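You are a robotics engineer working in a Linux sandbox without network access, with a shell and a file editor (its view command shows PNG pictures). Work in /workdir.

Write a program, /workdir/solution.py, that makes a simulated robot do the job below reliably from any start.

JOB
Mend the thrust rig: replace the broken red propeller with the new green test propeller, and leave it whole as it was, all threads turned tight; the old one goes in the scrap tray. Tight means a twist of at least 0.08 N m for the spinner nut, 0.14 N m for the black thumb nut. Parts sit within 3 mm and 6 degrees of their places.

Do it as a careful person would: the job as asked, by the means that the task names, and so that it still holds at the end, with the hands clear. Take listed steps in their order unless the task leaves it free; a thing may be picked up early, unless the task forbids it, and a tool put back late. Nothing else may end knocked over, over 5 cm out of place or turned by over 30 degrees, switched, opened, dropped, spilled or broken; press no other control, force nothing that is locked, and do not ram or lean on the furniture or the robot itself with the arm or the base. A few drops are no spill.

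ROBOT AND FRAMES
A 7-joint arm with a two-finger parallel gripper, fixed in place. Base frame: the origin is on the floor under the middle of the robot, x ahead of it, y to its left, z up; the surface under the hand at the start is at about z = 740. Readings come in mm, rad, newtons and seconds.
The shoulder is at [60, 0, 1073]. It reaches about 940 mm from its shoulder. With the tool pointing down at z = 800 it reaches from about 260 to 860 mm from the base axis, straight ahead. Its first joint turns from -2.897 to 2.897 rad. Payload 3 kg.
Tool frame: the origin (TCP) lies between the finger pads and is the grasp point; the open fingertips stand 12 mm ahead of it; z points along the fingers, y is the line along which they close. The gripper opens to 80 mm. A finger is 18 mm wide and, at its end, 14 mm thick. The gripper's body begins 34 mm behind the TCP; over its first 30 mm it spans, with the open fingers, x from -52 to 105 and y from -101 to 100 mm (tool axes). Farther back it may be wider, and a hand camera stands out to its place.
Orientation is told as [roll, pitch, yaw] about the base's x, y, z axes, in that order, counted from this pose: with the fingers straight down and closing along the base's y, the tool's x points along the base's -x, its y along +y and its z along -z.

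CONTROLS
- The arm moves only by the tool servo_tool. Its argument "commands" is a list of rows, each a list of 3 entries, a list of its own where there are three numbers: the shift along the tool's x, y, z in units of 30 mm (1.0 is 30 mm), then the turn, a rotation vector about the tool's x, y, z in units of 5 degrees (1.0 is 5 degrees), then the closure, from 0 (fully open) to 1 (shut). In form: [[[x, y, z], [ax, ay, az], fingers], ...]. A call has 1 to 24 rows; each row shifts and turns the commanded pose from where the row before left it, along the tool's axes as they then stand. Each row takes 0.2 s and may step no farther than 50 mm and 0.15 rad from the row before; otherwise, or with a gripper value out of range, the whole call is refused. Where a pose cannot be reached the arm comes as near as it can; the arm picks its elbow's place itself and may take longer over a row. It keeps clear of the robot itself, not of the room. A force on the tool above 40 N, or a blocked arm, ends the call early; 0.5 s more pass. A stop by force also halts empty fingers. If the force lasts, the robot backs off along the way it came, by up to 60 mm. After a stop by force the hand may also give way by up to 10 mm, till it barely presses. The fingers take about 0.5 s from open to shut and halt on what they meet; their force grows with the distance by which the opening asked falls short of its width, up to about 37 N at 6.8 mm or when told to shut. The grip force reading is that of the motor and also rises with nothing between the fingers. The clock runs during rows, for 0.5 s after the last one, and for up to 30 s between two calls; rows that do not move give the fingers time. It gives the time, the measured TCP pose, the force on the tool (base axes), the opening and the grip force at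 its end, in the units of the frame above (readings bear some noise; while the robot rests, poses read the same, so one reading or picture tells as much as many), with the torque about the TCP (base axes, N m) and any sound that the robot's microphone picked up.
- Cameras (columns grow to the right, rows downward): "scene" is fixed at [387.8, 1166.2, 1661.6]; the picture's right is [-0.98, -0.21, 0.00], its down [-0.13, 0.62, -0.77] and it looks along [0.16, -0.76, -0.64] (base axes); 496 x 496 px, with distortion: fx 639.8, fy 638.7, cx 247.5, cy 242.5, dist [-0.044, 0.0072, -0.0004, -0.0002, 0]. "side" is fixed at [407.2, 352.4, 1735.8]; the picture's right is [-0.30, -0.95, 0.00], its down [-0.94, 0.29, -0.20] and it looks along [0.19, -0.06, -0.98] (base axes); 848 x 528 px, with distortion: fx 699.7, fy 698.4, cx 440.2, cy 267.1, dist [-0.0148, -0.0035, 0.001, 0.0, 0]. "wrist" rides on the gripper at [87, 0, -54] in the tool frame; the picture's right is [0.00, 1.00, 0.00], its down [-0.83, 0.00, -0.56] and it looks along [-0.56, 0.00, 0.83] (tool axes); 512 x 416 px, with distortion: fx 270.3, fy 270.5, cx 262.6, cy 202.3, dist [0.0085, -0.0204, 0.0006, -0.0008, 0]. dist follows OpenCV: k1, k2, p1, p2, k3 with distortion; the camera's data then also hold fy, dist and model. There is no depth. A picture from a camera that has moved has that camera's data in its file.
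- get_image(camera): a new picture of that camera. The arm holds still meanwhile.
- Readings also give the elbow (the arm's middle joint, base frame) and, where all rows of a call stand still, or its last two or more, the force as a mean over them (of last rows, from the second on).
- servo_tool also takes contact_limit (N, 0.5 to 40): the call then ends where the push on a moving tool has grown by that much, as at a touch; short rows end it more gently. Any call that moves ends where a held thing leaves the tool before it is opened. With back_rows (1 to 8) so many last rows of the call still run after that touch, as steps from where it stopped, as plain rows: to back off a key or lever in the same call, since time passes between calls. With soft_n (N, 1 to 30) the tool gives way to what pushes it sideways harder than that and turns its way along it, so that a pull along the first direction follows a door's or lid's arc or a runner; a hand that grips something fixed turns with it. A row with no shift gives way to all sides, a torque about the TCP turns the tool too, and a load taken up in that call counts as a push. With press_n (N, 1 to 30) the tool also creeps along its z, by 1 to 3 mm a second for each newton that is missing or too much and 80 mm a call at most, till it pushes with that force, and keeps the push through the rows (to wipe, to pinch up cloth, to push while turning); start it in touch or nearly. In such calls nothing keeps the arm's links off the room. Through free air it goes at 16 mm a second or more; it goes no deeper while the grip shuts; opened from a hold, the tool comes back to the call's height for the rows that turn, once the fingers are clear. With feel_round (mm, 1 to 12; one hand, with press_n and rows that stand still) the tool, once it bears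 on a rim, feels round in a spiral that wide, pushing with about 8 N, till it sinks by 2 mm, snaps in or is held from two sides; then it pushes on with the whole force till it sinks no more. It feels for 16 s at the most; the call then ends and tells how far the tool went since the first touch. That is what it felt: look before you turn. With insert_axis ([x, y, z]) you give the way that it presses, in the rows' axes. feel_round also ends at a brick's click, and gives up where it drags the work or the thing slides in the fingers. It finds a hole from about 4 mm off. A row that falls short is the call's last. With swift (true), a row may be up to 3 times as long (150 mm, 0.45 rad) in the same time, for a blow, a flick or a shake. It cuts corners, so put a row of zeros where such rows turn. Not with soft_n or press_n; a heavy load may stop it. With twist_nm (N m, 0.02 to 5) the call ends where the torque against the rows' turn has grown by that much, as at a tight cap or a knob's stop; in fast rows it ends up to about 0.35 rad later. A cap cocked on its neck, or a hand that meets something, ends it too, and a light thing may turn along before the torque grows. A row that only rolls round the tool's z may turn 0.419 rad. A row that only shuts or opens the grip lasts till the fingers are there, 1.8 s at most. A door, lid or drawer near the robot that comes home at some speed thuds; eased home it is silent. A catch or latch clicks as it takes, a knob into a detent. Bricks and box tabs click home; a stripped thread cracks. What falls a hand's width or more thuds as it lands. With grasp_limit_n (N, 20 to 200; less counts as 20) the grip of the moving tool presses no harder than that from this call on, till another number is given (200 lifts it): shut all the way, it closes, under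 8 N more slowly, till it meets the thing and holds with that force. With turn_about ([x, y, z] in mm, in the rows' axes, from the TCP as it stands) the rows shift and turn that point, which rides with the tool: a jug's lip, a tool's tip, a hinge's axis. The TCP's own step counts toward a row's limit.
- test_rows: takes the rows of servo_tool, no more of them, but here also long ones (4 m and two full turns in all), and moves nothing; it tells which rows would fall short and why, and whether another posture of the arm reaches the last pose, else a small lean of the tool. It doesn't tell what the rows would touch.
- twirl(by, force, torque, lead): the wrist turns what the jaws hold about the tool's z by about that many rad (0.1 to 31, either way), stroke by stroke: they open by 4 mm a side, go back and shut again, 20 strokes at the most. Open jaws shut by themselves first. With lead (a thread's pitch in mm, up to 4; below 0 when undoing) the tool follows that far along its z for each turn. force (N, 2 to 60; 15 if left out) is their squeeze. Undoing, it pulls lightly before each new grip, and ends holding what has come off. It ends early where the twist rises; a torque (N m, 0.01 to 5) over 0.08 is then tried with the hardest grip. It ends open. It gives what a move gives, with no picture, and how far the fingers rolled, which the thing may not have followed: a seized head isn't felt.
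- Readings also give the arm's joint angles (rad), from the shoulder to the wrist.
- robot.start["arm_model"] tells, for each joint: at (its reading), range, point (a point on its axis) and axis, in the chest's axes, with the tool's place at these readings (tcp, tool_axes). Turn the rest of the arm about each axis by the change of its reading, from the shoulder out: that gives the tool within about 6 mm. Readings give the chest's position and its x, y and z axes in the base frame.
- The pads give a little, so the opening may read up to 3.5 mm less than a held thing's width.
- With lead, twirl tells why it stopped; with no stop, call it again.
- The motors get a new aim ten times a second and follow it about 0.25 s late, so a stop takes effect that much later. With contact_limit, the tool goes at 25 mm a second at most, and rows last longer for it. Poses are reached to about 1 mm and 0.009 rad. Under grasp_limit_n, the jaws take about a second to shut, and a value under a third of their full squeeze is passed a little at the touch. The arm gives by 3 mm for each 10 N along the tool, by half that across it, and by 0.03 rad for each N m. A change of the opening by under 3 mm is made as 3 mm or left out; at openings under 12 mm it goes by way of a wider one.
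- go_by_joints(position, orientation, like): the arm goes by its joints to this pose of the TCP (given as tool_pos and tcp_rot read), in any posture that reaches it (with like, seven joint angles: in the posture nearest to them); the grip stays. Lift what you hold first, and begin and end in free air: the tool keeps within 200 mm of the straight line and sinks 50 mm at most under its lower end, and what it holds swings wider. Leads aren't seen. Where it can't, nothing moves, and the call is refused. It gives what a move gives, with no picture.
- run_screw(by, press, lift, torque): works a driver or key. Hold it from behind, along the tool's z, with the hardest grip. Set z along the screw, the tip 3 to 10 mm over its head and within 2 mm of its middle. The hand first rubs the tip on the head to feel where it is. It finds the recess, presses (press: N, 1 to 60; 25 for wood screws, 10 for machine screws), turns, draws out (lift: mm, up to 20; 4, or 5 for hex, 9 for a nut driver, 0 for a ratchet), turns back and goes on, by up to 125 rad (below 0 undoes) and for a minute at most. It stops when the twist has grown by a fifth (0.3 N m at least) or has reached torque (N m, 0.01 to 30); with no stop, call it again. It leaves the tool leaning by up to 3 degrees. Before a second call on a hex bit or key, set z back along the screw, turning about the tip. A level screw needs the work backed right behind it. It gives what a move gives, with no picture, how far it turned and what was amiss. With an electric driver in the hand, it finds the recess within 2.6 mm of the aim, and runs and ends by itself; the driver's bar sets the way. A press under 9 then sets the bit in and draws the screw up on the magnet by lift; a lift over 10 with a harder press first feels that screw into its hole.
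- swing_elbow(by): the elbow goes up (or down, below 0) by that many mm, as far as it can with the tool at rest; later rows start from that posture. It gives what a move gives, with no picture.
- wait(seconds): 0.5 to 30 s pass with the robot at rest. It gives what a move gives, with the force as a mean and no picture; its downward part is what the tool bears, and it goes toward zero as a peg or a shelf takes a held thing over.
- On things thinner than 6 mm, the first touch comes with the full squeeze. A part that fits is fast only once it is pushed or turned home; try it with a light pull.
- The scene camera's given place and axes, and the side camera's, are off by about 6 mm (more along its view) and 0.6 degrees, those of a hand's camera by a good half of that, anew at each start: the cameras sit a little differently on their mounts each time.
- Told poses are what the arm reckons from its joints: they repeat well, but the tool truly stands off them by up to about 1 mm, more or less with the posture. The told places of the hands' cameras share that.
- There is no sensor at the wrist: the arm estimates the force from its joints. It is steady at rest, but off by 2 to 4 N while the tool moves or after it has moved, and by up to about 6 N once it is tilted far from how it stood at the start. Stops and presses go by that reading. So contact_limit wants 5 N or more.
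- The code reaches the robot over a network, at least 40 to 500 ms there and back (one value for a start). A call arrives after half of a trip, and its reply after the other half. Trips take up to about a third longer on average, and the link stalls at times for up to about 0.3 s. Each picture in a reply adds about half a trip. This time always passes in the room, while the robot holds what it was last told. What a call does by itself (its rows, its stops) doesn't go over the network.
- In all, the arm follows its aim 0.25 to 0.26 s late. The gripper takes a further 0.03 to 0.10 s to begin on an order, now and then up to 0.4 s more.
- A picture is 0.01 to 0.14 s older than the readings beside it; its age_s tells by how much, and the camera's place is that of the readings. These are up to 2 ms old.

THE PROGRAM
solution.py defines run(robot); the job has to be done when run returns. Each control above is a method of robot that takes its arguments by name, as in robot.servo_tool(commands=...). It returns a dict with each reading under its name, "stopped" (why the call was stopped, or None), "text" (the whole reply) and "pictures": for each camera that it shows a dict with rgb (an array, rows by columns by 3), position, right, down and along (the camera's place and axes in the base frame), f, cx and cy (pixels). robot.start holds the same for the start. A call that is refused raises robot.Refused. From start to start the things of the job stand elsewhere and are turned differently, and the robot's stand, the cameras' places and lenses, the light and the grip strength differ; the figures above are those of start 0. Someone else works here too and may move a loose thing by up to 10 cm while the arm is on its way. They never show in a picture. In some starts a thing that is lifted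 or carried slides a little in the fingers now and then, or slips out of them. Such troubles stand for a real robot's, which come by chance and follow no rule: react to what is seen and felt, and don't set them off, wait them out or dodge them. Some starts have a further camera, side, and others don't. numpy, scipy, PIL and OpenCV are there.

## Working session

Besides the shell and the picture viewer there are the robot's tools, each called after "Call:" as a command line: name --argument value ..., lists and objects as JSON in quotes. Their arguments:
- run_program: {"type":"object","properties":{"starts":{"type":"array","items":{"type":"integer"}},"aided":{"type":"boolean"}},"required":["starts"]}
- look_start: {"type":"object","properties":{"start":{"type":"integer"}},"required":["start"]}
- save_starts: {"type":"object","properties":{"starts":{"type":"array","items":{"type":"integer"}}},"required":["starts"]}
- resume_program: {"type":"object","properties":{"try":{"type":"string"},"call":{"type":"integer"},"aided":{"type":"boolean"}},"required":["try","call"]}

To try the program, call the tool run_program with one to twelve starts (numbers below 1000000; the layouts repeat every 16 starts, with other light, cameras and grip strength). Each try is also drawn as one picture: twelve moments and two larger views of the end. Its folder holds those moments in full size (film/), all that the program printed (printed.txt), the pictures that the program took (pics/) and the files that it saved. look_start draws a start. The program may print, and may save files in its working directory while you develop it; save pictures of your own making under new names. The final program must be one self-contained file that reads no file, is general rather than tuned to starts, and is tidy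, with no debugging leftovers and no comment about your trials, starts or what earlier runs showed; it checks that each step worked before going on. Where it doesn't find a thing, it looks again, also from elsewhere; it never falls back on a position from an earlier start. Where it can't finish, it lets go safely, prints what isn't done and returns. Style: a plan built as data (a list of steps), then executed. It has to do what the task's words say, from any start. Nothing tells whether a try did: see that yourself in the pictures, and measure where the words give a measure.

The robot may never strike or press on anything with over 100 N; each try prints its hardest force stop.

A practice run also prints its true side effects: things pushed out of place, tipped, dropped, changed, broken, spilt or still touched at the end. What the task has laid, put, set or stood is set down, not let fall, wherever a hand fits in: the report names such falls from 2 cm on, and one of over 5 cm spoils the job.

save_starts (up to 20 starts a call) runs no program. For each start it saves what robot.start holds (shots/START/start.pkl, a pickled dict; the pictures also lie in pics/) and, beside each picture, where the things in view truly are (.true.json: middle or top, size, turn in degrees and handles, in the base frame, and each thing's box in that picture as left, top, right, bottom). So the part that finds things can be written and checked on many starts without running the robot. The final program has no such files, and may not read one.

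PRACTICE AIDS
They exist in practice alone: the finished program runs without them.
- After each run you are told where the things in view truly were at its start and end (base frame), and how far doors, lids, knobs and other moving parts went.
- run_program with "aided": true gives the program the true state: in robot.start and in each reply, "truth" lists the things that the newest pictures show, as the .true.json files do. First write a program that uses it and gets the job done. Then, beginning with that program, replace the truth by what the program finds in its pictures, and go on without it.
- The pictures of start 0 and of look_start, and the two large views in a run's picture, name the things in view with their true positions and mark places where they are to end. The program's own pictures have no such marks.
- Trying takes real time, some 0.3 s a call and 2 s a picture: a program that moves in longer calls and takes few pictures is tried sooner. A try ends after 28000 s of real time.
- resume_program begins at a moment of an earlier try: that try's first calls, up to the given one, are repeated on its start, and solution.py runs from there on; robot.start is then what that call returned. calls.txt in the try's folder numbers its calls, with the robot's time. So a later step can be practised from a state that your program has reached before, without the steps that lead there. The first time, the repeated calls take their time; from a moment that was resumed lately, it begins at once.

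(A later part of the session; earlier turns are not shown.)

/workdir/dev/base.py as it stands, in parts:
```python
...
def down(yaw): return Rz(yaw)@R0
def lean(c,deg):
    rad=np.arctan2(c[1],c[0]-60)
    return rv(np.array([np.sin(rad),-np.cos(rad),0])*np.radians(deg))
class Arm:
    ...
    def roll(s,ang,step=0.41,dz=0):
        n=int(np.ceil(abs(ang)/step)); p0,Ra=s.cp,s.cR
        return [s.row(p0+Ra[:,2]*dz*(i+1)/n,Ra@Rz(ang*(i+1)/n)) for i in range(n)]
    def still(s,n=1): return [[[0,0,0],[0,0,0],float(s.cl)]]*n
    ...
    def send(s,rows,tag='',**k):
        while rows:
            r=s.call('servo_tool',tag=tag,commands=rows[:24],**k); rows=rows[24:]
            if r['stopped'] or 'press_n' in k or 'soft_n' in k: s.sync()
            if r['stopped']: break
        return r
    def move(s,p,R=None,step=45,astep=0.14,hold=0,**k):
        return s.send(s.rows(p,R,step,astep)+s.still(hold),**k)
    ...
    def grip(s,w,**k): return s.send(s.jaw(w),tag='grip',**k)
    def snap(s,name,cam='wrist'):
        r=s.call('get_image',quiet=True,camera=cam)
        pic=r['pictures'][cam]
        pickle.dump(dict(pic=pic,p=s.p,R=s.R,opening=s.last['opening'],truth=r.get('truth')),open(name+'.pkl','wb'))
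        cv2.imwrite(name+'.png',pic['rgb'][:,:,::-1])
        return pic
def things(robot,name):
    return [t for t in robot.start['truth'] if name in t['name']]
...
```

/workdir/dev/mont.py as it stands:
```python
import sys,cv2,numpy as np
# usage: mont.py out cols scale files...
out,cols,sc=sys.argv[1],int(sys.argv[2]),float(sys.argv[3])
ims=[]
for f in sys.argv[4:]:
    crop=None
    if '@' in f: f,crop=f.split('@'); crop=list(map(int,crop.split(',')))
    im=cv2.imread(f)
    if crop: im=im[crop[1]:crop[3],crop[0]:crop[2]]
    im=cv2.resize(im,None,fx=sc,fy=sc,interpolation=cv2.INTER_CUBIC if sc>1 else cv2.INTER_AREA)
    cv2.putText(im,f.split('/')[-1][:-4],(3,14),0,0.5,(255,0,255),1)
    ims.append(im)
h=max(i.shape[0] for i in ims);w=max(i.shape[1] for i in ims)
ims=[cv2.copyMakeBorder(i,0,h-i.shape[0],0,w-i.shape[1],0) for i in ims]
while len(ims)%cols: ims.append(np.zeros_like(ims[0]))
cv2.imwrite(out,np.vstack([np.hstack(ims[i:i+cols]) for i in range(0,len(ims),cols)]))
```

```bash
cd /workdir; for d in $(ls -d runs/* | tail -3); do echo $d; grep -vE "fine|servo_tool|back|grip|undo" $d/log.txt | sed -e "s/\[('black thumb nut', //" -e "s/ T \[.*\] op/ op/" -e "s/the force on the tool.*//" -e "s/rot \[[^]]*\]//" -e "s/ j7 [-0-9.]*//" -e "s/{'by.*'torque'//"| tr -s ' ' | awk '/TRUTH/{printf " => %s", substr($0,8); next}{printf "\n%s",$0}' | cut -c1-260; done
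```

```text
runs/010_start0

lean 0
 63.7 pull p [624.5 494. 862.3] F [-3.17 0.2 -5.44] op 20.4 g 16.8  => p5 [625.0, 494.0, 854.0], -72.0, 0, [848.0, 861.0])]
 75.2 pull p [624.9 494.3 862.4] F [-2.51 -1.06 -6. ] op 20.0 g 18.0  => p6 [625.0, 494.0, 855.0], -126.0, 0, [849.0, 861.0])]
 87.1 pull p [624.8 493.4 867.7] F [-0.59 -0.43 -0.41] op 20.0 g 17.2  => p7 [625.0, 494.0, 860.0], 178.0, 0, [854.0, 866.0])] => up [625.0, 494.0, 879.0], 178.0, 0, [873.0, 886.0])]
 93.7 touch {'contact_limit': 5} p [489.4 435.4 803.3] F [-2.2 1.1 4.7] op 20.0 g 17.4 stops so far: 1, the hardest at 40 N | stopped in row 5:  => put [491.0, 435.0, 746.0], 177.0, 0, [740.0, 752.0])] => g [490.0, 436.0, 746.0], 177.0, 0, [740.0, 752.0])] => 
 114.2 touch {'contact_limit': 5} p [624.1 493.7 864.8] F [-3.5 -0.5 -0.6] op 20.0 g 17.6 stops so far: 2, the hardest at 46 N | stopped in row 11:  => touch [625.0, 494.0, 855.0], -179.0, 0, [849.0, 861.0])]
 115.7 press p [624.8 493.7 866.3] F [-1.34 0.34 0.44] op 19.6 g 17.3 stops so far: 2, the hardest at 46 N => press [625.0, 494.0, 856.0], -177.0, 0, [850.0, 862.0])]
 117.6 pull p [624.7 493.9 869.3] F [-0.27 0.53 -0.89] op 19.6 g 17.8 stops so far: 2, the hardest at 46 N => pull [625.0, 494.0, 860.0], -177.0, 0, [854.0, 866.0])]
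 120.1 cone p [624.3 493.9 865.2] F [-2.9 2.6 -2.8] op 19.6 g 17.7 stops so far: 2, the hardest at 46 N => cone [625.0, 494.0, 855.0], 155.0, 0, [849.0, 861.0])]
 122.1 pull p [624.4 493.9 865.2] F [-0.78 5.03 -8.85] op 19.6 g 17.3 stops so far: 2, the hardest at 46 N => pull2 [625.0, 494.0, 855.0], 155.0, 0, [849.0, 861.0])] => open [625.0, 494.0, 855.0], 155.0, 0, [849.0, 861.0])]
 134.3 on p [624.7 494.5 862.1] F [-0.4 1.6 0.9] op 20.4 g 16.9 stops so far: 2, the hardest at 46 N => on0 [625.0, 494.0, 855.0], -148.0, 0, [849.0, 861.0])]
 145.4 on p [625. 493.8 862. ] F [-3.5 2.3 1.6] op 20.0 g 17.5 stops so far: 2, the hardest at 46 N => on1 [625.0, 494.0, 854.0], -93.0, 0, [848.0, 860.0])]
 155.9 on p [624.9 494.1 861. ] F [-1.2 0.7 3.2] op 20.0 g 18.8 stops so far: 2, the hardest at 46 N => on2 [625.0, 494.0, 853.0], -35.0, 0, [847.0, 859.0])]
 165.1 on p [624.8 494.1 860.5] F [-1. 0.8 2.2] op 20.4 g 17.2 stops so far: 2, the hardest at 46 N => on3 [625.0, 494.0, 853.0], 21.0, 0, [847.0, 859.0])]
 174.5 on p [625.1 494.2 858.8] F [1.7 1. 0.7] op 19.6 g 17.6 stops so far: 2, the hardest at 46 N => on4 [625.0, 494.0, 852.0], 78.0, 0, [846.0, 858.0])]
 185.4 on p [624.5 494.7 858.7] F [-0.3 3.4 0.1] op 20.4 g 17.6 stops so far: 2, the hardest at 46 N => on5 [625.0, 494.0, 851.0], 135.0, 0, [845.0, 857.0])]
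 194.5 on p [625.2 493.8 858.5] F [-0.4 0.7 2.6] op 19.6 g 18.2 stops so far: 2, the hardest at 46 N => on6 [625.0, 494.0, 851.0], -171.0, 0, [845.0, 857.0])]
 203.4 on p [625.1 493.6 858.6] F [-2.9 0.2 0.2] op 20.4 g 19.7 stops so far: 2, the hardest at 46 N => on7 [625.0, 494.0, 850.0], 126.0, 0, [844.0, 856.0])]
 223.8 twirl : 0.15} p [624.7 493.8 857.8] F [-1.08 -0.59 0.06] op 31.6 g 0.0 stops so far: 2, the hardest at 46 N | fingers rolled: 0.017 | strokes: 2 | stopped: the twist at the wrist rose to the torque asked for => tq [625.0, 494.0, 850.0], 123.0, 0, [844.0
 235.7 twirl : 0.2} p [624.7 493.7 857.8] F [-0.96 -0.08 0.55] op 31.6 g 0.1 stops so far: 2, the hardest at 46 N | fingers rolled: 0.0 | strokes: 2 | stopped: the twist at the wrist rose to the torque asked for => tq [625.0, 494.0, 850.0], 122.0, 0, [844.0, 8
 248.1 twirl : 0.25} p [624.7 493.7 857.7] F [-0.54 1.25 0.31] op 31.6 g 0.1 stops so far: 2, the hardest at 46 N | fingers rolled: 0.035 | strokes: 2 | stopped: the twist at the wrist rose to the torque asked for => tq [625.0, 494.0, 850.0], 122.0, 0, [844.0,
 260.8 twirl : 0.3} p [624.6 493.7 858.7] F [-0.05 0.64 1.88] op 31.6 g 0.1 stops so far: 2, the hardest at 46 N | fingers rolled: 0.035 | strokes: 2 | stopped: the twist at the wrist rose to the torque asked for => tq [625.0, 494.0, 850.0], 121.0, 0, [844.0, 
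runs/010_start2

lean 6.461815013643887
 89.2 pull p [724.2 493. 862. ] F [ 7.09 6.96 -5.26] op 19.8 g 17.8 stops so far: 5, the hardest at 52 N => p5 [725.0, 494.0, 853.0], -163.0, 0, [847.0, 860.0])]
 105.4 pull p [724.5 493.5 863.5] F [ 4.54 0.14 -5.78] op 20.5 g 17.6 stops so far: 5, the hardest at 52 N => p6 [725.0, 494.0, 854.0], 139.0, 0, [848.0, 860.0])]
 119.6 pull p [724.6 493.5 863.5] F [ 5.28 3.42 -3.18] op 19.6 g 17.9 stops so far: 5, the hardest at 52 N => p7 [725.0, 494.0, 855.0], 89.0, 0, [849.0, 861.0])]
 135.1 pull p [724.6 493.9 867.7] F [ 0.6 -0.4 0.33] op 20.7 g 17.8 stops so far: 5, the hardest at 52 N => p8 [725.0, 494.0, 860.0], 32.0, 6, [852.0, 867.0])] => up [724.0, 494.0, 880.0], 32.0, 7, [872.0, 887.0])]
 143.5 touch {'contact_limit': 5} p [590.3 437.3 797.7] F [-0.2 -0.6 4.6] op 20.5 g 17.7 stops so far: 6, the hardest at 52 N | stopped in row 5:  => put []
runs/010_start3

lean 4.479210366322223
 65.2 pull p [674.9 543.3 862. ] F [ 1.73 0.94 -4.45] op 20.3 g 19.0  => p5 [675.0, 544.0, 854.0], -74.0, 0, [848.0, 861.0])]
 78.2 pull p [674.7 543.5 863.4] F [ 2.07 2.22 -3.2 ] op 19.7 g 16.8  => p6 [675.0, 544.0, 855.0], -121.0, 0, [849.0, 861.0])]
 92.3 pull p [674.4 543.6 867. ] F [-1.48 -1. -0.82] op 20.3 g 19.4  => p7 [675.0, 544.0, 859.0], -178.0, 5, [852.0, 867.0])] => up [675.0, 545.0, 880.0], -178.0, 5, [873.0, 887.0])]
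 100.2 touch {'contact_limit': 5} p [542. 486.2 799.3] F [-2.4 -0.3 4.6] op 20.3 g 19.2 stops so far: 1, the hardest at 42 N | stopped in row 6:  => put [547.0, 484.0, 746.0], -156.0, 0, [740.0, 752.0])] => g [546.0, 484.0, 746.0], -156.0, 0, [740.0, 752.0])] 
 124.2 touch {'contact_limit': 5} p [674.7 543.1 864.2] F [-0.7 -1.4 1.8] op 20.3 g 17.1 stops so far: 1, the hardest at 42 N | stopped in row 11:  => touch [675.0, 544.0, 855.0], -154.0, 0, [849.0, 861.0])]
 125.7 press p [674.7 543.1 864.2] F [-0.86 -1.43 3.65] op 20.3 g 16.8 stops so far: 1, the hardest at 42 N => press [675.0, 544.0, 855.0], -154.0, 0, [849.0, 861.0])]
 127.8 pull p [674.8 543.3 867.2] F [-1.24 -0.26 0.72] op 20.3 g 16.4 stops so far: 1, the hardest at 42 N => pull [675.0, 544.0, 858.0], -154.0, 0, [852.0, 864.0])]
 130.6 cone p [674.5 543.8 864.3] F [-2.6 -0.9 3.5] op 20.3 g 16.9 stops so far: 1, the hardest at 42 N => cone [675.0, 544.0, 855.0], 178.0, 0, [849.0, 861.0])]
 132.7 pull p [674.5 543.8 864.4] F [-1.33 0.66 -5.18] op 20.3 g 17.3 stops so far: 1, the hardest at 42 N => pull2 [675.0, 544.0, 855.0], 178.0, 0, [849.0, 861.0])] => open [675.0, 544.0, 855.0], 178.0, 0, [849.0, 861.0])]
 144.4 on p [674.7 543.5 862.4] F [-0.2 -2. 2.7] op 19.8 g 18.8 stops so far: 1, the hardest at 42 N => on0 [675.0, 544.0, 855.0], -137.0, 0, [848.0, 861.0])]
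 154.9 on p [674.5 544.1 860.7] F [1. 2.5 0.4] op 19.8 g 18.3 stops so far: 1, the hardest at 42 N => on1 [675.0, 544.0, 854.0], -68.0, 0, [848.0, 860.0])]
 166.9 on p [674.8 543.5 860.8] F [2. 1.2 0.8] op 20.5 g 21.0 stops so far: 1, the hardest at 42 N => on2 [675.0, 544.0, 853.0], -12.0, 0, [847.0, 859.0])]
 177.7 on p [674.9 543.8 859.4] F [0.6 1.9 0.9] op 19.8 g 21.3 stops so far: 1, the hardest at 42 N => on3 [675.0, 544.0, 853.0], 40.0, 0, [847.0, 859.0])]
 188.5 on p [674.5 543.3 859.2] F [1.7 2.1 1.3] op 20.5 g 20.8 stops so far: 1, the hardest at 42 N => on4 [675.0, 544.0, 852.0], 99.0, 0, [846.0, 858.0])]
 200.2 on p [674.7 543.4 858.7] F [-0.8 -1.9 1.7] op 19.8 g 19.9 stops so far: 1, the hardest at 42 N => on5 [675.0, 544.0, 851.0], 149.0, 0, [845.0, 857.0])]
 209.7 on p [674.7 543.3 858.5] F [1.8 1. 2.3] op 20.2 g 19.9 stops so far: 1, the hardest at 42 N => on6 [675.0, 544.0, 850.0], -148.0, 0, [844.0, 856.0])]
 222.5 on p [643.4 553.3 851.7] F [-2.3 -0.7 0.5] op 0.6 g 0.1 stops so far: 5, the hardest at 60 N => on7 [675.0, 544.0, 850.0], 170.0, 0, [844.0, 856.0])]
 232.2 twirl : 0.15} p [639. 545.2 850.1] F [-1.29 -0.14 2.29] op 0.0 g 20.4 stops so far: 9, the hardest at 60 N | fingers rolled: 0.0 | strokes: 0 | stopped: the jaws are shut, and hold nothing => tq [675.0, 544.0, 850.0], 145.0, 0, [844.0, 856.0])]
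 238.6 twirl : 0.2} p [650.2 543.6 855.2] F [-1.86 -0.82 0.84] op 0.0 g 0.1 stops so far: 12, the hardest at 60 N | fingers rolled: 0.0 | strokes: 0 | stopped: the jaws are shut, and hold nothing => tq [675.0, 544.0, 850.0], 145.0, 0, [844.0, 856.0])]
 245.2 twirl : 0.25} p [650.3 540.2 855. ] F [-1.34 0.3 0.83] op 0.0 g 0.0 stops so far: 15, the hardest at 60 N | fingers rolled: 0.0 | strokes: 0 | stopped: the jaws are shut, and hold nothing => tq [675.0, 544.0, 850.0], 145.0, 0, [844.0, 856.0])]
 251.4 twirl : 0.3} p [650. 539.3 855. ] F [-3.41 -0.26 0.51] op 0.0 g 0.2 stops so far: 18, the hardest at 60 N | fingers rolled: 0.0 | strokes: 0 | stopped: the jaws are shut, and hold nothing => tq [675.0, 544.0, 850.0], 144.0, 0, [844.0, 856.0])]
```

```bash
cd /workdir/runs; sed -n '4,22p' 010_start2/log.txt | cut -c1-330; echo; grep -A3 "TRUTH over" 010_start0/log.txt | cut -c1-600; echo; grep -A9 "TRUTH on6" 010_start3/log.txt | cut -c1-460
```

```text
   7.4 servo_tool  p [724.2 493.8 911.8] rot [ 3.9 -5.4 -0.3] F [0.4 1.2 1.3] T [-0.16  0.33  0.15] op 28.8 g 0.1 j7 0.606 
   9.2 servo_tool  p [725.3 493.7 909.9] rot [  6.2   1.7 -71.1] F [ 1.6  0.6 -0.5] T [-0.11  0.28 -0.07] op 28.8 g 0.0 j7 1.829 
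  10.3 servo_tool  p [723.4 492.3 874.6] rot [  6.2   1.7 -70.9] F [ 0.6  0.1 -0.5] T [ 0.12  0.01 -0.01] op 28.8 g 0.1 j7 1.81 
  11.4 servo_tool  p [724.1 493.7 857.8] rot [  6.2   1.7 -71. ] F [-1.3  1.   0.6] T [ 0.09  0.09 -0.01] op 28.8 g 0.1 j7 1.819 
  17.2 grip {'grasp_limit_n': 200} p [723.9 493.9 857.8] rot [  5.7   2.  -71.6] F [ 8.38  9.97 -1.33] T [ 0.02  0.3  -0.32] op 21.2 g 37.9 j7 1.829 
  20.7 undo  p [725.2 494.4 860.7] rot [   1.3    6.6 -127.8] F [ 7.1  9.6 -0.9] T [0.17 0.04 0.  ] op 19.3 g 38.5 j7 -3.328 
  25.4 back  p [725.2 492.1 860.5] rot [  6.1   1.9 -71.5] F [ 4.1 -1.1  2. ] T [0.12 0.31 0.19] op 29.2 g 0.0 j7 1.834 
  26.6 servo_tool  p [725.  492.3 860.3] rot [  6.2   1.8 -71.2] F [ 4.7 -3.1  4.5] T [0.13 0.4  0.14] op 29.0 g 0.0 j7 1.829 
  27.8 fine  p [724.8 492.4 860.2] rot [  6.2   1.7 -71.1] F [ 5.9 -4.5  5.8] T [0.11 0.42 0.19] op 29.0 g 0.1 j7 1.829 
  29.0 fine  p [722.7 496.  854.8] rot [  6.1   1.9 -71. ] F [-1.8 -1.2  0.8] T [0.12 0.01 0.03] op 29.4 g 0.1 j7 1.833 
  30.3 grip {'grasp_limit_n': 20} p [723.8 496.3 855.2] rot [  6.3   2.  -70.9] F [5.33 2.87 0.83] T [ 0.08  0.11 -0.01] op 20.7 g 17.5 j7 1.831 
  31.9 undo  p [707.7 505.  853.2] rot [  4.4  -3.3 -11.9] F [-7.3 -2.1  4.9] T [-0.02  0.15 -0.04] op 5.3 g 1.1 j7 0.841 stops so far: 1, the hardest at 52 N | stopped in row 4: the force on the tool passed its limit at 52 N (the readings are from after the stop); the commanded pose is now the measured one
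  35.7 back  p [704.7 513.4 855.1] rot [  3.7   4.5 -93.4] F [ 0.6 21.3 -0.2] T [0.12 0.01 0.4 ] op 29.0 g 0.0 j7 2.077 out of reach, approached as far as the arm can: row 5 (row 5: joint 7 at its end (1 is at the shoulder); short by 0.0 mm and 0.192 rad) | stops so far: 1, the hardest at 52 N
  37.4 servo_tool  p [715.  505.6 855.2] rot [  5.8   3.4 -72.7] F [ 2.6  5.4 -0.6] T [-0.06  0.31  0.08] op 29.4 g 2.1 j7 1.712 stops so far: 2, the hardest at 52 N | stopped in row 4: the force on the tool passed its limit at 40 N (the readings are from after the stop); the commanded pose is now the measured one
  38.5 fine  p [715.3 504.9 855.8] rot [  5.7   2.4 -70.8] F [-6.  19.3 -6.6] T [0.13 0.5  0.27] op 28.8 g 0.0 j7 1.702 stops so far: 2, the hardest at 52 N
  39.8 fine  p [715.8 504.1 857.2] rot [  5.9   3.  -70.1] F [ 1.3  2.4 -0.5] T [ 0.    0.16 -0.01] op 29.2 g 1.0 j7 1.665 stops so far: 3, the hardest at 52 N | stopped in row 2: the force on the tool passed its limit at 43 N (the readings are from after the stop); the commanded pose is now the measured one
  42.2 grip {'grasp_limit_n': 20} p [712.6 508.9 858.7] rot [  6.3   3.3 -69.9] F [2.2  7.83 1.17] T [ 0.14  0.14 -0.11] op 0.0 g 16.1 j7 1.649 stops so far: 3, the hardest at 52 N
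  45.5 undo  p [704.9 511.6 856. ] rot [  -2.9    5.2 -158.3] F [-1.4  6.6  0.5] T [ 0.19  0.16 -0.15] op 0.0 g 0.1 j7 -3.07 stops so far: 4, the hardest at 52 N | stopped in row 13: the force on the tool passed its limit at 48 N (the readings are from after the stop); the commanded pose is now the measured one
  49.1 back  p [700.9 524.7 859.8] rot [ 0.8 -7.1 45.2] F [-3.1  0.6  0.7] T [-0.01  0.18 -0.05] op 28.5 g 0.0 j7 -0.318 stops so far: 5, the hardest at 52 N | stopped in row 9: the force on the tool passed its limit at 45 N (the readings are from after the stop); the commanded pose is now the measured one

   TRUTH over [('black thumb nut', [626.0, 495.0, 861.0], 178.0, 1, [855.0, 868.0])]
 114.2 touch {'contact_limit': 5} p [624.1 493.7 864.8] rot [ 0.3  0.  40.8] F [-3.5 -0.5 -0.6] T [ 0.03 -0.18  0.02] op 20.0 g 17.6 j7 0.07 stops so far: 2, the hardest at 46 N | stopped in row 11: the force on the tool changed by as much as was asked; the commanded pose now lies on the row's line, as far along as the tool got
   TRUTH touch [('black thumb nut', [625.0, 494.0, 855.0], -179.0, 0, [849.0, 861.0])]
 115.7 press  p [624.8 493.7 866.3] rot [ 0.3 -0.1 40.8] F [-1.34  0.34  0.44] T [ 0.03 -0.23  0.02] op 19.6 g 17.3 j7 0.07 stops so far: 2, the hardest at 46 N

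   TRUTH on6 [('black thumb nut', [675.0, 544.0, 850.0], -148.0, 0, [844.0, 856.0])]
 213.3 back  p [655.7 558.1 855.3] rot [  -3.2    2.  -178.7] F [-5.1 -1.1  2.2] T [-0.01 -0.04 -0.07] op 29.1 g 0.1 j7 -2.335 stops so far: 2, the hardest at 52 N | stopped in row 13: the force on the tool passed its limit at 52 N (the readings are from after the stop); the commanded pose is now the measured one
 214.7 servo_tool  p [650.2 556.6 854.4] rot [  -1.7    2.  -161.3] F [-8.4 -3.2  3.6] T [ 0.07 -0.23  0.  ] op 29.1 g 0.0 j7 -2.621 stops so far: 3, the hardest at 55 N | stopped in row 4: the force on the tool passed its limit at 55 N (the readings are from after the stop); the commanded pose is now the measured one
 216.2 fine  p [645.9 555.7 853.3] rot [  -0.5    1.7 -148.9] F [-4.8  0.1 -0.9] T [ 0.06 -0.02 -0.16] op 29.1 g 0.0 j7 -2.819 stops so far: 4, the hardest at 60 N | stopped in row 3: the force on the tool passed its limit at 60 N (the readings are from after the stop); the commanded pose is now the measured one
 217.4 fine  p [642.4 553.5 852.8] rot [  -0.2    2.1 -137.3] F [-7.3 -0.9  3.4] T [ 0.06 -0.08 -0.17] op 28.8 g 0.0 j7 -3.0 stops so far: 5, the hardest at 60 N | stopped in row 4: the force on the tool passed its limit at 54 N (the readings are from after the stop); the commanded pose is now the measured one
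 219.2 grip {'grasp_limit_n': 20} p [643.6 553.1 851.3] rot [  -0.1    2.1 -137.1] F [-4.34 -2.5   1.96] T [ 0.06 -0.18 -0.08] op 0.6 g 0.1 j7 -3.004 stops so far: 5, the hardest at 60 N
 222.5 on  p [643.4 553.3 851.7] rot [  1.6   1.3 -81.3] F [-2.3 -0.7  0.5] T [ 0.18 -0.4   0.03] op 0.6 g 0.1 j7 2.094 stops so far: 5, the hardest at 60 N
   TRUTH on7 [('black thumb nut', [675.0, 544.0, 850.0], 170.0, 0, [844.0, 856.0])]
 225.5 back  p [637.7 550.8 851.4] rot [-0.2 -1.6 59.5] F [-5.4 -0.2  3.1] T [-0.09  0.12  0.02] op 28.2 g 0.0 j7 -0.269 stops so far: 6, the hardest at 60 N | stopped in row 9: the force on the tool passed its limit at 41 N (the readings are from after the stop); the commanded pose is now the measured one
 226.7 servo_tool  p [638.1 549.4 851.4] rot [-0.5 -1.2 69.7] F [-6.5 -1.8  1.5] T [ 0.23 -0.25  0.05] op 25.0 g 0.0 j7 -0.436 stops so far: 7, the hardest at 60 N | stopped in row 3: the force on the tool passed its limit at 52 N (the readings are from after the stop); the commanded pose is now the measured one
```

```bash
cd /workdir
cat > dev/e10.py <<'EOF'
def run(robot):
    a=Arm(robot)
    g=things(robot,'guard')[0]; c=np.array(g['centre']); c[2]=0
    rad=np.arctan2(c[1],c[0]-60); er=np.array([np.cos(rad),np.sin(rad),0]); et=np.cross(UP,er)
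    def view(name,p,R):
        a.move(p,R,hold=1); a.snap(name)
    view('o0',c-er*200+UP*1050,down(rad))
    view('o1',c-er*230-et*200+UP*1050,down(rad-0.3))
    a.move(c-er*20+UP*925,down(rad))
    a.move(c+UP*915); a.send(a.roll(1.4-a.j7))
    for i in range(4):
        if i: a.send(a.roll(-np.pi/2)+a.still(1))
        a.snap('c%d'%i)
    a.send(a.roll(0.0-a.j7))
    for i,t in enumerate(things(robot,'thumb')):
        n=np.array(t['centre']); L=lean(n,max(0,(np.hypot(n[0]-60,n[1])-803)/3.7))
        view('n%d'%i,n+UP*45,L@down(rad))
    t=things(robot,'green')[0]; p=np.array(t['centre']); y=np.radians(t['yaw']+90)
    a.move(p*[1,1,0]+UP*930,down(y+np.pi/2)); 
    view('g0',p+UP*110,down(y+np.pi/2))
    view('g1',p+UP*40,down(y+np.pi/2))
    t=things(robot,'tray')[0]; q=np.array(t.get('top',t.get('centre')))
    a.move(p*[1,1,0]+UP*930)
    r2=np.arctan2(q[1],q[0]-60)
    view('t0',q*[1,1,0]+UP*930-60*np.array([np.cos(r2),np.sin(r2),0]),down(r2))
    a.move(c+UP*930,down(rad)); a.grip(0); a.move(c+UP*881); a.move(c+UP*866,step=1,contact_limit=5,tag='touch'); a.move(c+UP*900)
EOF
cat dev/base.py dev/e10.py > solution.py
```

```text
(no output)
```

Call:
run_program --starts '[16,17,18,19,24,25,26,29]' --aided true

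```text
start 16: the program ran to its end; ended at 38 s after 32 calls; force stops 0; side effects: none; picture: runs/011_start16/film.png
truly, at the start (base frame, mm): green test propeller middle [540.0, 96.0, 762.0], turned -78.0 degrees; propeller guard middle [625.0, 412.0, 850.0], turned -90.0 degrees; spinner nut middle [625.0, 412.0, 826.0], turned -90.0 degrees; black thumb nut middle [625.0, 330.0, 850.0], turned -90.0 degrees; black thumb nut middle [625.0, 494.0, 850.0], turned -90.0 degrees; broken red propeller middle [634.0, 418.0, 811.0], turned -145.0 degrees; scrap tray top [686.0, 221.0, 744.0], turned 92.0 degrees
truly, at the end (base frame, mm): green test propeller middle [540.0, 96.0, 762.0], turned -78.0 degrees; propeller guard middle [625.0, 412.0, 850.0], turned -90.0 degrees; spinner nut middle [625.0, 412.0, 826.0], turned -90.0 degrees; black thumb nut middle [625.0, 330.0, 850.0], turned -90.0 degrees; black thumb nut middle [625.0, 494.0, 850.0], turned -90.0 degrees; broken red propeller middle [634.0, 418.0, 811.0], turned -145.0 degrees; scrap tray top [686.0, 221.0, 744.0], turned 92.0 degrees; scrap tray middle [686.0, 221.0, 755.0], turned 92.0 degrees; timer cover middle [698.0, 642.0, 758.0], turned 0.0 degrees; timer battery middle [550.0, 640.0, 751.0], turned -82.0 degrees; thrust rig leaflet middle [899.0, 291.0, 873.0], turned -97.0 degrees; propeller peg middle [540.0, 96.0, 753.0], turned -78.0 degrees

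start 17: the program ran to its end; ended at 38 s after 32 calls; force stops 0; side effects: none; picture: runs/011_start17/film.png
truly, at the start (base frame, mm): green test propeller middle [681.0, 66.0, 762.0], turned -111.0 degrees; propeller guard middle [675.0, 412.0, 850.0], turned -90.0 degrees; spinner nut middle [675.0, 412.0, 826.0], turned -90.0 degrees; black thumb nut middle [675.0, 330.0, 850.0], turned -90.0 degrees; black thumb nut middle [675.0, 494.0, 850.0], turned -90.0 degrees; broken red propeller middle [684.0, 418.0, 811.0], turned -145.0 degrees; scrap tray top [579.0, 241.0, 744.0], turned -177.0 degrees; propeller peg middle [681.0, 66.0, 753.0], turned -111.0 degrees; scrap tray middle [579.0, 241.0, 755.0], turned -177.0 degrees
truly, at the end (base frame, mm): green test propeller middle [681.0, 66.0, 762.0], turned -111.0 degrees; propeller guard middle [675.0, 412.0, 850.0], turned -90.0 degrees; spinner nut middle [675.0, 412.0, 826.0], turned -90.0 degrees; black thumb nut middle [675.0, 330.0, 850.0], turned -90.0 degrees; black thumb nut middle [675.0, 494.0, 850.0], turned -90.0 degrees; broken red propeller middle [684.0, 418.0, 811.0], turned -145.0 degrees; scrap tray top [579.0, 241.0, 744.0], turned -177.0 degrees; scrap tray middle [579.0, 241.0, 755.0], turned -177.0 degrees; thrust rig leaflet middle [913.0, 318.0, 873.0], turned -79.0 degrees; timer cover middle [748.0, 642.0, 758.0], turned 0.0 degrees; timer battery middle [600.0, 640.0, 751.0], turned -82.0 degrees; propeller peg middle [681.0, 66.0, 753.0], turned -111.0 degrees

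start 18: the program ran to its end; ended at 47 s after 32 calls; force stops 0; side effects: none; picture: runs/011_start18/film.png
truly, at the start (base frame, mm): green test propeller middle [630.0, 231.0, 762.0], turned -81.0 degrees; propeller guard middle [725.0, 412.0, 850.0], turned -90.0 degrees; spinner nut middle [725.0, 412.0, 826.0], turned -90.0 degrees; black thumb nut middle [725.0, 330.0, 850.0], turned -90.0 degrees; black thumb nut middle [725.0, 494.0, 850.0], turned -90.0 degrees; broken red propeller middle [734.0, 418.0, 811.0], turned -145.0 degrees; scrap tray top [790.0, 90.0, 744.0], turned -90.0 degrees
truly, at the end (base frame, mm): green test propeller middle [630.0, 231.0, 762.0], turned -81.0 degrees; propeller guard middle [725.0, 412.0, 850.0], turned -90.0 degrees; spinner nut middle [725.0, 412.0, 826.0], turned -90.0 degrees; black thumb nut middle [725.0, 330.0, 850.0], turned -90.0 degrees; black thumb nut middle [725.0, 494.0, 850.0], turned -90.0 degrees; broken red propeller middle [734.0, 418.0, 811.0], turned -145.0 degrees; scrap tray top [790.0, 90.0, 744.0], turned -90.0 degrees; propeller peg middle [630.0, 231.0, 753.0], turned -81.0 degrees; timer cover middle [798.0, 642.0, 758.0], turned 0.0 degrees; timer battery middle [650.0, 640.0, 751.0], turned -82.0 degrees; thrust rig leaflet middle [991.0, 320.0, 873.0], turned -83.0 degrees; scrap tray middle [790.0, 90.0, 755.0], turned -90.0 degrees

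start 19: the program ran to its end; ended at 40 s after 32 calls; force stops 0; side effects: none; picture: runs/011_start19/film.png
truly, at the start (base frame, mm): green test propeller middle [508.0, 259.0, 762.0], turned -116.0 degrees; propeller guard middle [675.0, 462.0, 850.0], turned -90.0 degrees; spinner nut middle [675.0, 462.0, 826.0], turned -90.0 degrees; black thumb nut middle [675.0, 380.0, 850.0], turned -90.0 degrees; black thumb nut middle [675.0, 544.0, 850.0], turned -90.0 degrees; broken red propeller middle [684.0, 468.0, 811.0], turned -145.0 degrees; scrap tray top [740.0, 140.0, 744.0], turned -90.0 degrees
truly, at the end (base frame, mm): green test propeller middle [508.0, 259.0, 762.0], turned -116.0 degrees; propeller guard middle [675.0, 462.0, 850.0], turned -90.0 degrees; spinner nut middle [675.0, 462.0, 826.0], turned -90.0 degrees; black thumb nut middle [675.0, 380.0, 850.0], turned -90.0 degrees; black thumb nut middle [675.0, 544.0, 850.0], turned -90.0 degrees; broken red propeller middle [684.0, 468.0, 811.0], turned -145.0 degrees; scrap tray top [740.0, 140.0, 744.0], turned -90.0 degrees; timer cover middle [748.0, 692.0, 758.0], turned 0.0 degrees; timer battery middle [600.0, 690.0, 751.0], turned -82.0 degrees; thrust rig leaflet middle [963.0, 384.0, 873.0], turned -85.0 degrees; propeller peg middle [508.0, 259.0, 753.0], turned -116.0 degrees; scrap tray middle [740.0, 140.0, 755.0], turned -90.0 degrees

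start 24: the program ran to its end; ended at 50 s after 32 calls; force stops 0; side effects: none; picture: runs/011_start24/film.png
truly, at the start (base frame, mm): green test propeller middle [593.0, 330.0, 762.0], turned -79.0 degrees; propeller guard middle [433.0, 592.0, 850.0], turned -45.0 degrees; spinner nut middle [433.0, 592.0, 826.0], turned -45.0 degrees; black thumb nut middle [491.0, 534.0, 850.0], turned -45.0 degrees; black thumb nut middle [375.0, 650.0, 850.0], turned -45.0 degrees; broken red propeller middle [435.0, 603.0, 811.0], turned -100.0 degrees; scrap tray top [707.0, 410.0, 744.0], turned -45.0 degrees
truly, at the end (base frame, mm): green test propeller middle [593.0, 330.0, 762.0], turned -79.0 degrees; propeller guard middle [433.0, 592.0, 850.0], turned -45.0 degrees; spinner nut middle [433.0, 592.0, 826.0], turned -45.0 degrees; black thumb nut middle [491.0, 534.0, 850.0], turned -45.0 degrees; black thumb nut middle [375.0, 650.0, 850.0], turned -45.0 degrees; broken red propeller middle [435.0, 603.0, 811.0], turned -100.0 degrees; scrap tray top [707.0, 410.0, 744.0], turned -45.0 degrees; timer cover middle [322.0, 806.0, 758.0], turned 45.0 degrees; timer battery middle [219.0, 700.0, 751.0], turned -37.0 degrees; thrust rig leaflet middle [717.0, 733.0, 873.0], turned -46.0 degrees; propeller peg middle [593.0, 330.0, 753.0], turned -79.0 degrees; scrap tray middle [707.0, 410.0, 755.0], turned -45.0 degrees

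start 25: the program ran to its end; ended at 43 s after 32 calls; force stops 0; side effects: none; picture: runs/011_start25/film.png
truly, at the start (base frame, mm): green test propeller middle [499.0, 103.0, 762.0], turned -96.0 degrees; propeller guard middle [625.0, 362.0, 850.0], turned -90.0 degrees; spinner nut middle [625.0, 362.0, 826.0], turned -90.0 degrees; black thumb nut middle [625.0, 280.0, 850.0], turned -90.0 degrees; black thumb nut middle [625.0, 444.0, 850.0], turned -90.0 degrees; broken red propeller middle [634.0, 368.0, 811.0], turned -145.0 degrees; scrap tray top [690.0, 40.0, 744.0], turned -90.0 degrees; timer battery middle [550.0, 590.0, 751.0], turned -82.0 degrees
truly, at the end (base frame, mm): green test propeller middle [499.0, 103.0, 762.0], turned -96.0 degrees; propeller guard middle [625.0, 362.0, 850.0], turned -90.0 degrees; spinner nut middle [625.0, 362.0, 826.0], turned -90.0 degrees; black thumb nut middle [625.0, 280.0, 850.0], turned -90.0 degrees; black thumb nut middle [625.0, 444.0, 850.0], turned -90.0 degrees; broken red propeller middle [634.0, 368.0, 811.0], turned -145.0 degrees; scrap tray top [690.0, 40.0, 744.0], turned -90.0 degrees; timer cover middle [698.0, 592.0, 758.0], turned 0.0 degrees; timer battery middle [550.0, 590.0, 751.0], turned -82.0 degrees; thrust rig leaflet middle [907.0, 288.0, 873.0], turned -95.0 degrees; propeller peg middle [499.0, 103.0, 753.0], turned -96.0 degrees; scrap tray middle [690.0, 40.0, 755.0], turned -90.0 degrees

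start 26: the program ran to its end; ended at 41 s after 32 calls; force stops 0; side effects: none; picture: runs/011_start26/film.png
truly, at the start (base frame, mm): green test propeller middle [334.0, 398.0, 762.0], turned -70.0 degrees; propeller guard middle [292.0, 663.0, 850.0], turned -45.0 degrees; spinner nut middle [292.0, 663.0, 826.0], turned -45.0 degrees; black thumb nut middle [350.0, 605.0, 850.0], turned -45.0 degrees; black thumb nut middle [234.0, 721.0, 850.0], turned -45.0 degrees; broken red propeller middle [294.0, 674.0, 811.0], turned -100.0 degrees; scrap tray top [566.0, 481.0, 744.0], turned -45.0 degrees; propeller peg middle [334.0, 398.0, 753.0], turned -70.0 degrees; scrap tray middle [566.0, 481.0, 755.0], turned -45.0 degrees
truly, at the end (base frame, mm): green test propeller middle [334.0, 398.0, 762.0], turned -70.0 degrees; propeller guard middle [292.0, 663.0, 850.0], turned -45.0 degrees; spinner nut middle [292.0, 663.0, 826.0], turned -45.0 degrees; black thumb nut middle [350.0, 605.0, 850.0], turned -45.0 degrees; black thumb nut middle [234.0, 721.0, 850.0], turned -45.0 degrees; broken red propeller middle [294.0, 674.0, 811.0], turned -100.0 degrees; scrap tray top [566.0, 481.0, 744.0], turned -45.0 degrees; timer cover middle [181.0, 877.0, 758.0], turned 45.0 degrees; timer battery middle [78.0, 771.0, 751.0], turned -37.0 degrees; propeller peg middle [334.0, 398.0, 753.0], turned -70.0 degrees; thrust rig leaflet middle [580.0, 779.0, 873.0], turned -44.0 degrees; scrap tray middle [566.0, 481.0, 755.0], turned -45.0 degrees

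start 29: the program ran to its end; ended at 51 s after 32 calls; force stops 0; side effects: none; picture: runs/011_start29/film.png
truly, at the start (base frame, mm): green test propeller middle [513.0, 225.0, 762.0], turned -74.0 degrees; propeller guard middle [675.0, 412.0, 850.0], turned -90.0 degrees; spinner nut middle [675.0, 412.0, 826.0], turned -90.0 degrees; black thumb nut middle [675.0, 330.0, 850.0], turned -90.0 degrees; black thumb nut middle [675.0, 494.0, 850.0], turned -90.0 degrees; broken red propeller middle [684.0, 418.0, 811.0], turned -145.0 degrees; scrap tray top [740.0, 90.0, 744.0], turned -90.0 degrees; propeller peg middle [513.0, 225.0, 753.0], turned -74.0 degrees
truly, at the end (base frame, mm): green test propeller middle [513.0, 225.0, 762.0], turned -74.0 degrees; propeller guard middle [675.0, 412.0, 850.0], turned -90.0 degrees; spinner nut middle [675.0, 412.0, 826.0], turned -90.0 degrees; black thumb nut middle [675.0, 330.0, 850.0], turned -90.0 degrees; black thumb nut middle [675.0, 494.0, 850.0], turned -90.0 degrees; broken red propeller middle [684.0, 418.0, 811.0], turned -145.0 degrees; scrap tray top [740.0, 90.0, 744.0], turned -90.0 degrees; timer cover middle [748.0, 642.0, 758.0], turned 0.0 degrees; timer battery middle [600.0, 640.0, 751.0], turned -82.0 degrees; propeller peg middle [513.0, 225.0, 753.0], turned -74.0 degrees; thrust rig leaflet middle [976.0, 268.0, 873.0], turned -90.0 degrees; scrap tray middle [740.0, 90.0, 755.0], turned -90.0 degrees
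```

```bash
cd /workdir; grep -h touch runs/011*/log.txt | cut -c1-150; python3 dev/mont.py view/a.png 4 0.9 runs/011*/o0.png runs/011_start16/{c0,n1,g0,t0}.png runs/011_start29/{c0,n1,g0,t0}.png
```

```text
  37.6 touch {'contact_limit': 5} p [626.2 411.7 873.4] rot [ 0.  -0.1 36. ] F [ 0.5 -1.4 -0.2] T [ 0.1   0.1  -0.11] op 0.0 g 37.7 j7 -0.194 stopped 
  36.7 touch {'contact_limit': 5} p [674.8 412.2 873.6] rot [ 0.1 -0.1 33.8] F [-0.2 -1.1  1.5] T [0.11 0.13 0.1 ] op 0.0 g 32.5 j7 0.126 stopped in r
  45.9 touch {'contact_limit': 5} p [724.8 411.6 873.7] rot [ 0.   0.  31.8] F [-1.7  0.8  0. ] T [-0.21 -0.17  0.04] op 0.0 g 30.3 j7 -0.07 stopped i
  39.4 touch {'contact_limit': 5} p [674.  462.8 873.9] rot [ 0.1  0.1 36.9] F [-1.   1.1  0. ] T [-0.12 -0.14  0.04] op 0.0 g 32.9 j7 -0.08 stopped i
  49.0 touch {'contact_limit': 5} p [433.  592.8 873.9] rot [-0.1  0.1 57.8] F [0.  0.4 1.2] T [-0.06 -0.19 -0.13] op 0.0 g 34.4 j7 -0.044 stopped in 
  41.5 touch {'contact_limit': 5} p [624.8 361.9 874. ] rot [-0.1  0.2 32.5] F [-0.1  0.4  1.8] T [ 0.1   0.09 -0.06] op 0.0 g 29.8 j7 -0.098 stopped 
  39.6 touch {'contact_limit': 5} p [291.4 662.7 873.8] rot [ 0.   0.  70.6] F [-2.  -0.4  1. ] T [ 0.09 -0.19  0.22] op 0.0 g 20.4 j7 0.045 stopped i
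  49.8 touch {'contact_limit': 5} p [674.8 413.1 872.4] rot [-0.1  0.2 33.8] F [-0.1  0.   1.5] T [-0.02 -0.04  0.05] op 0.0 g 30.8 j7 0.026 stopped i
```

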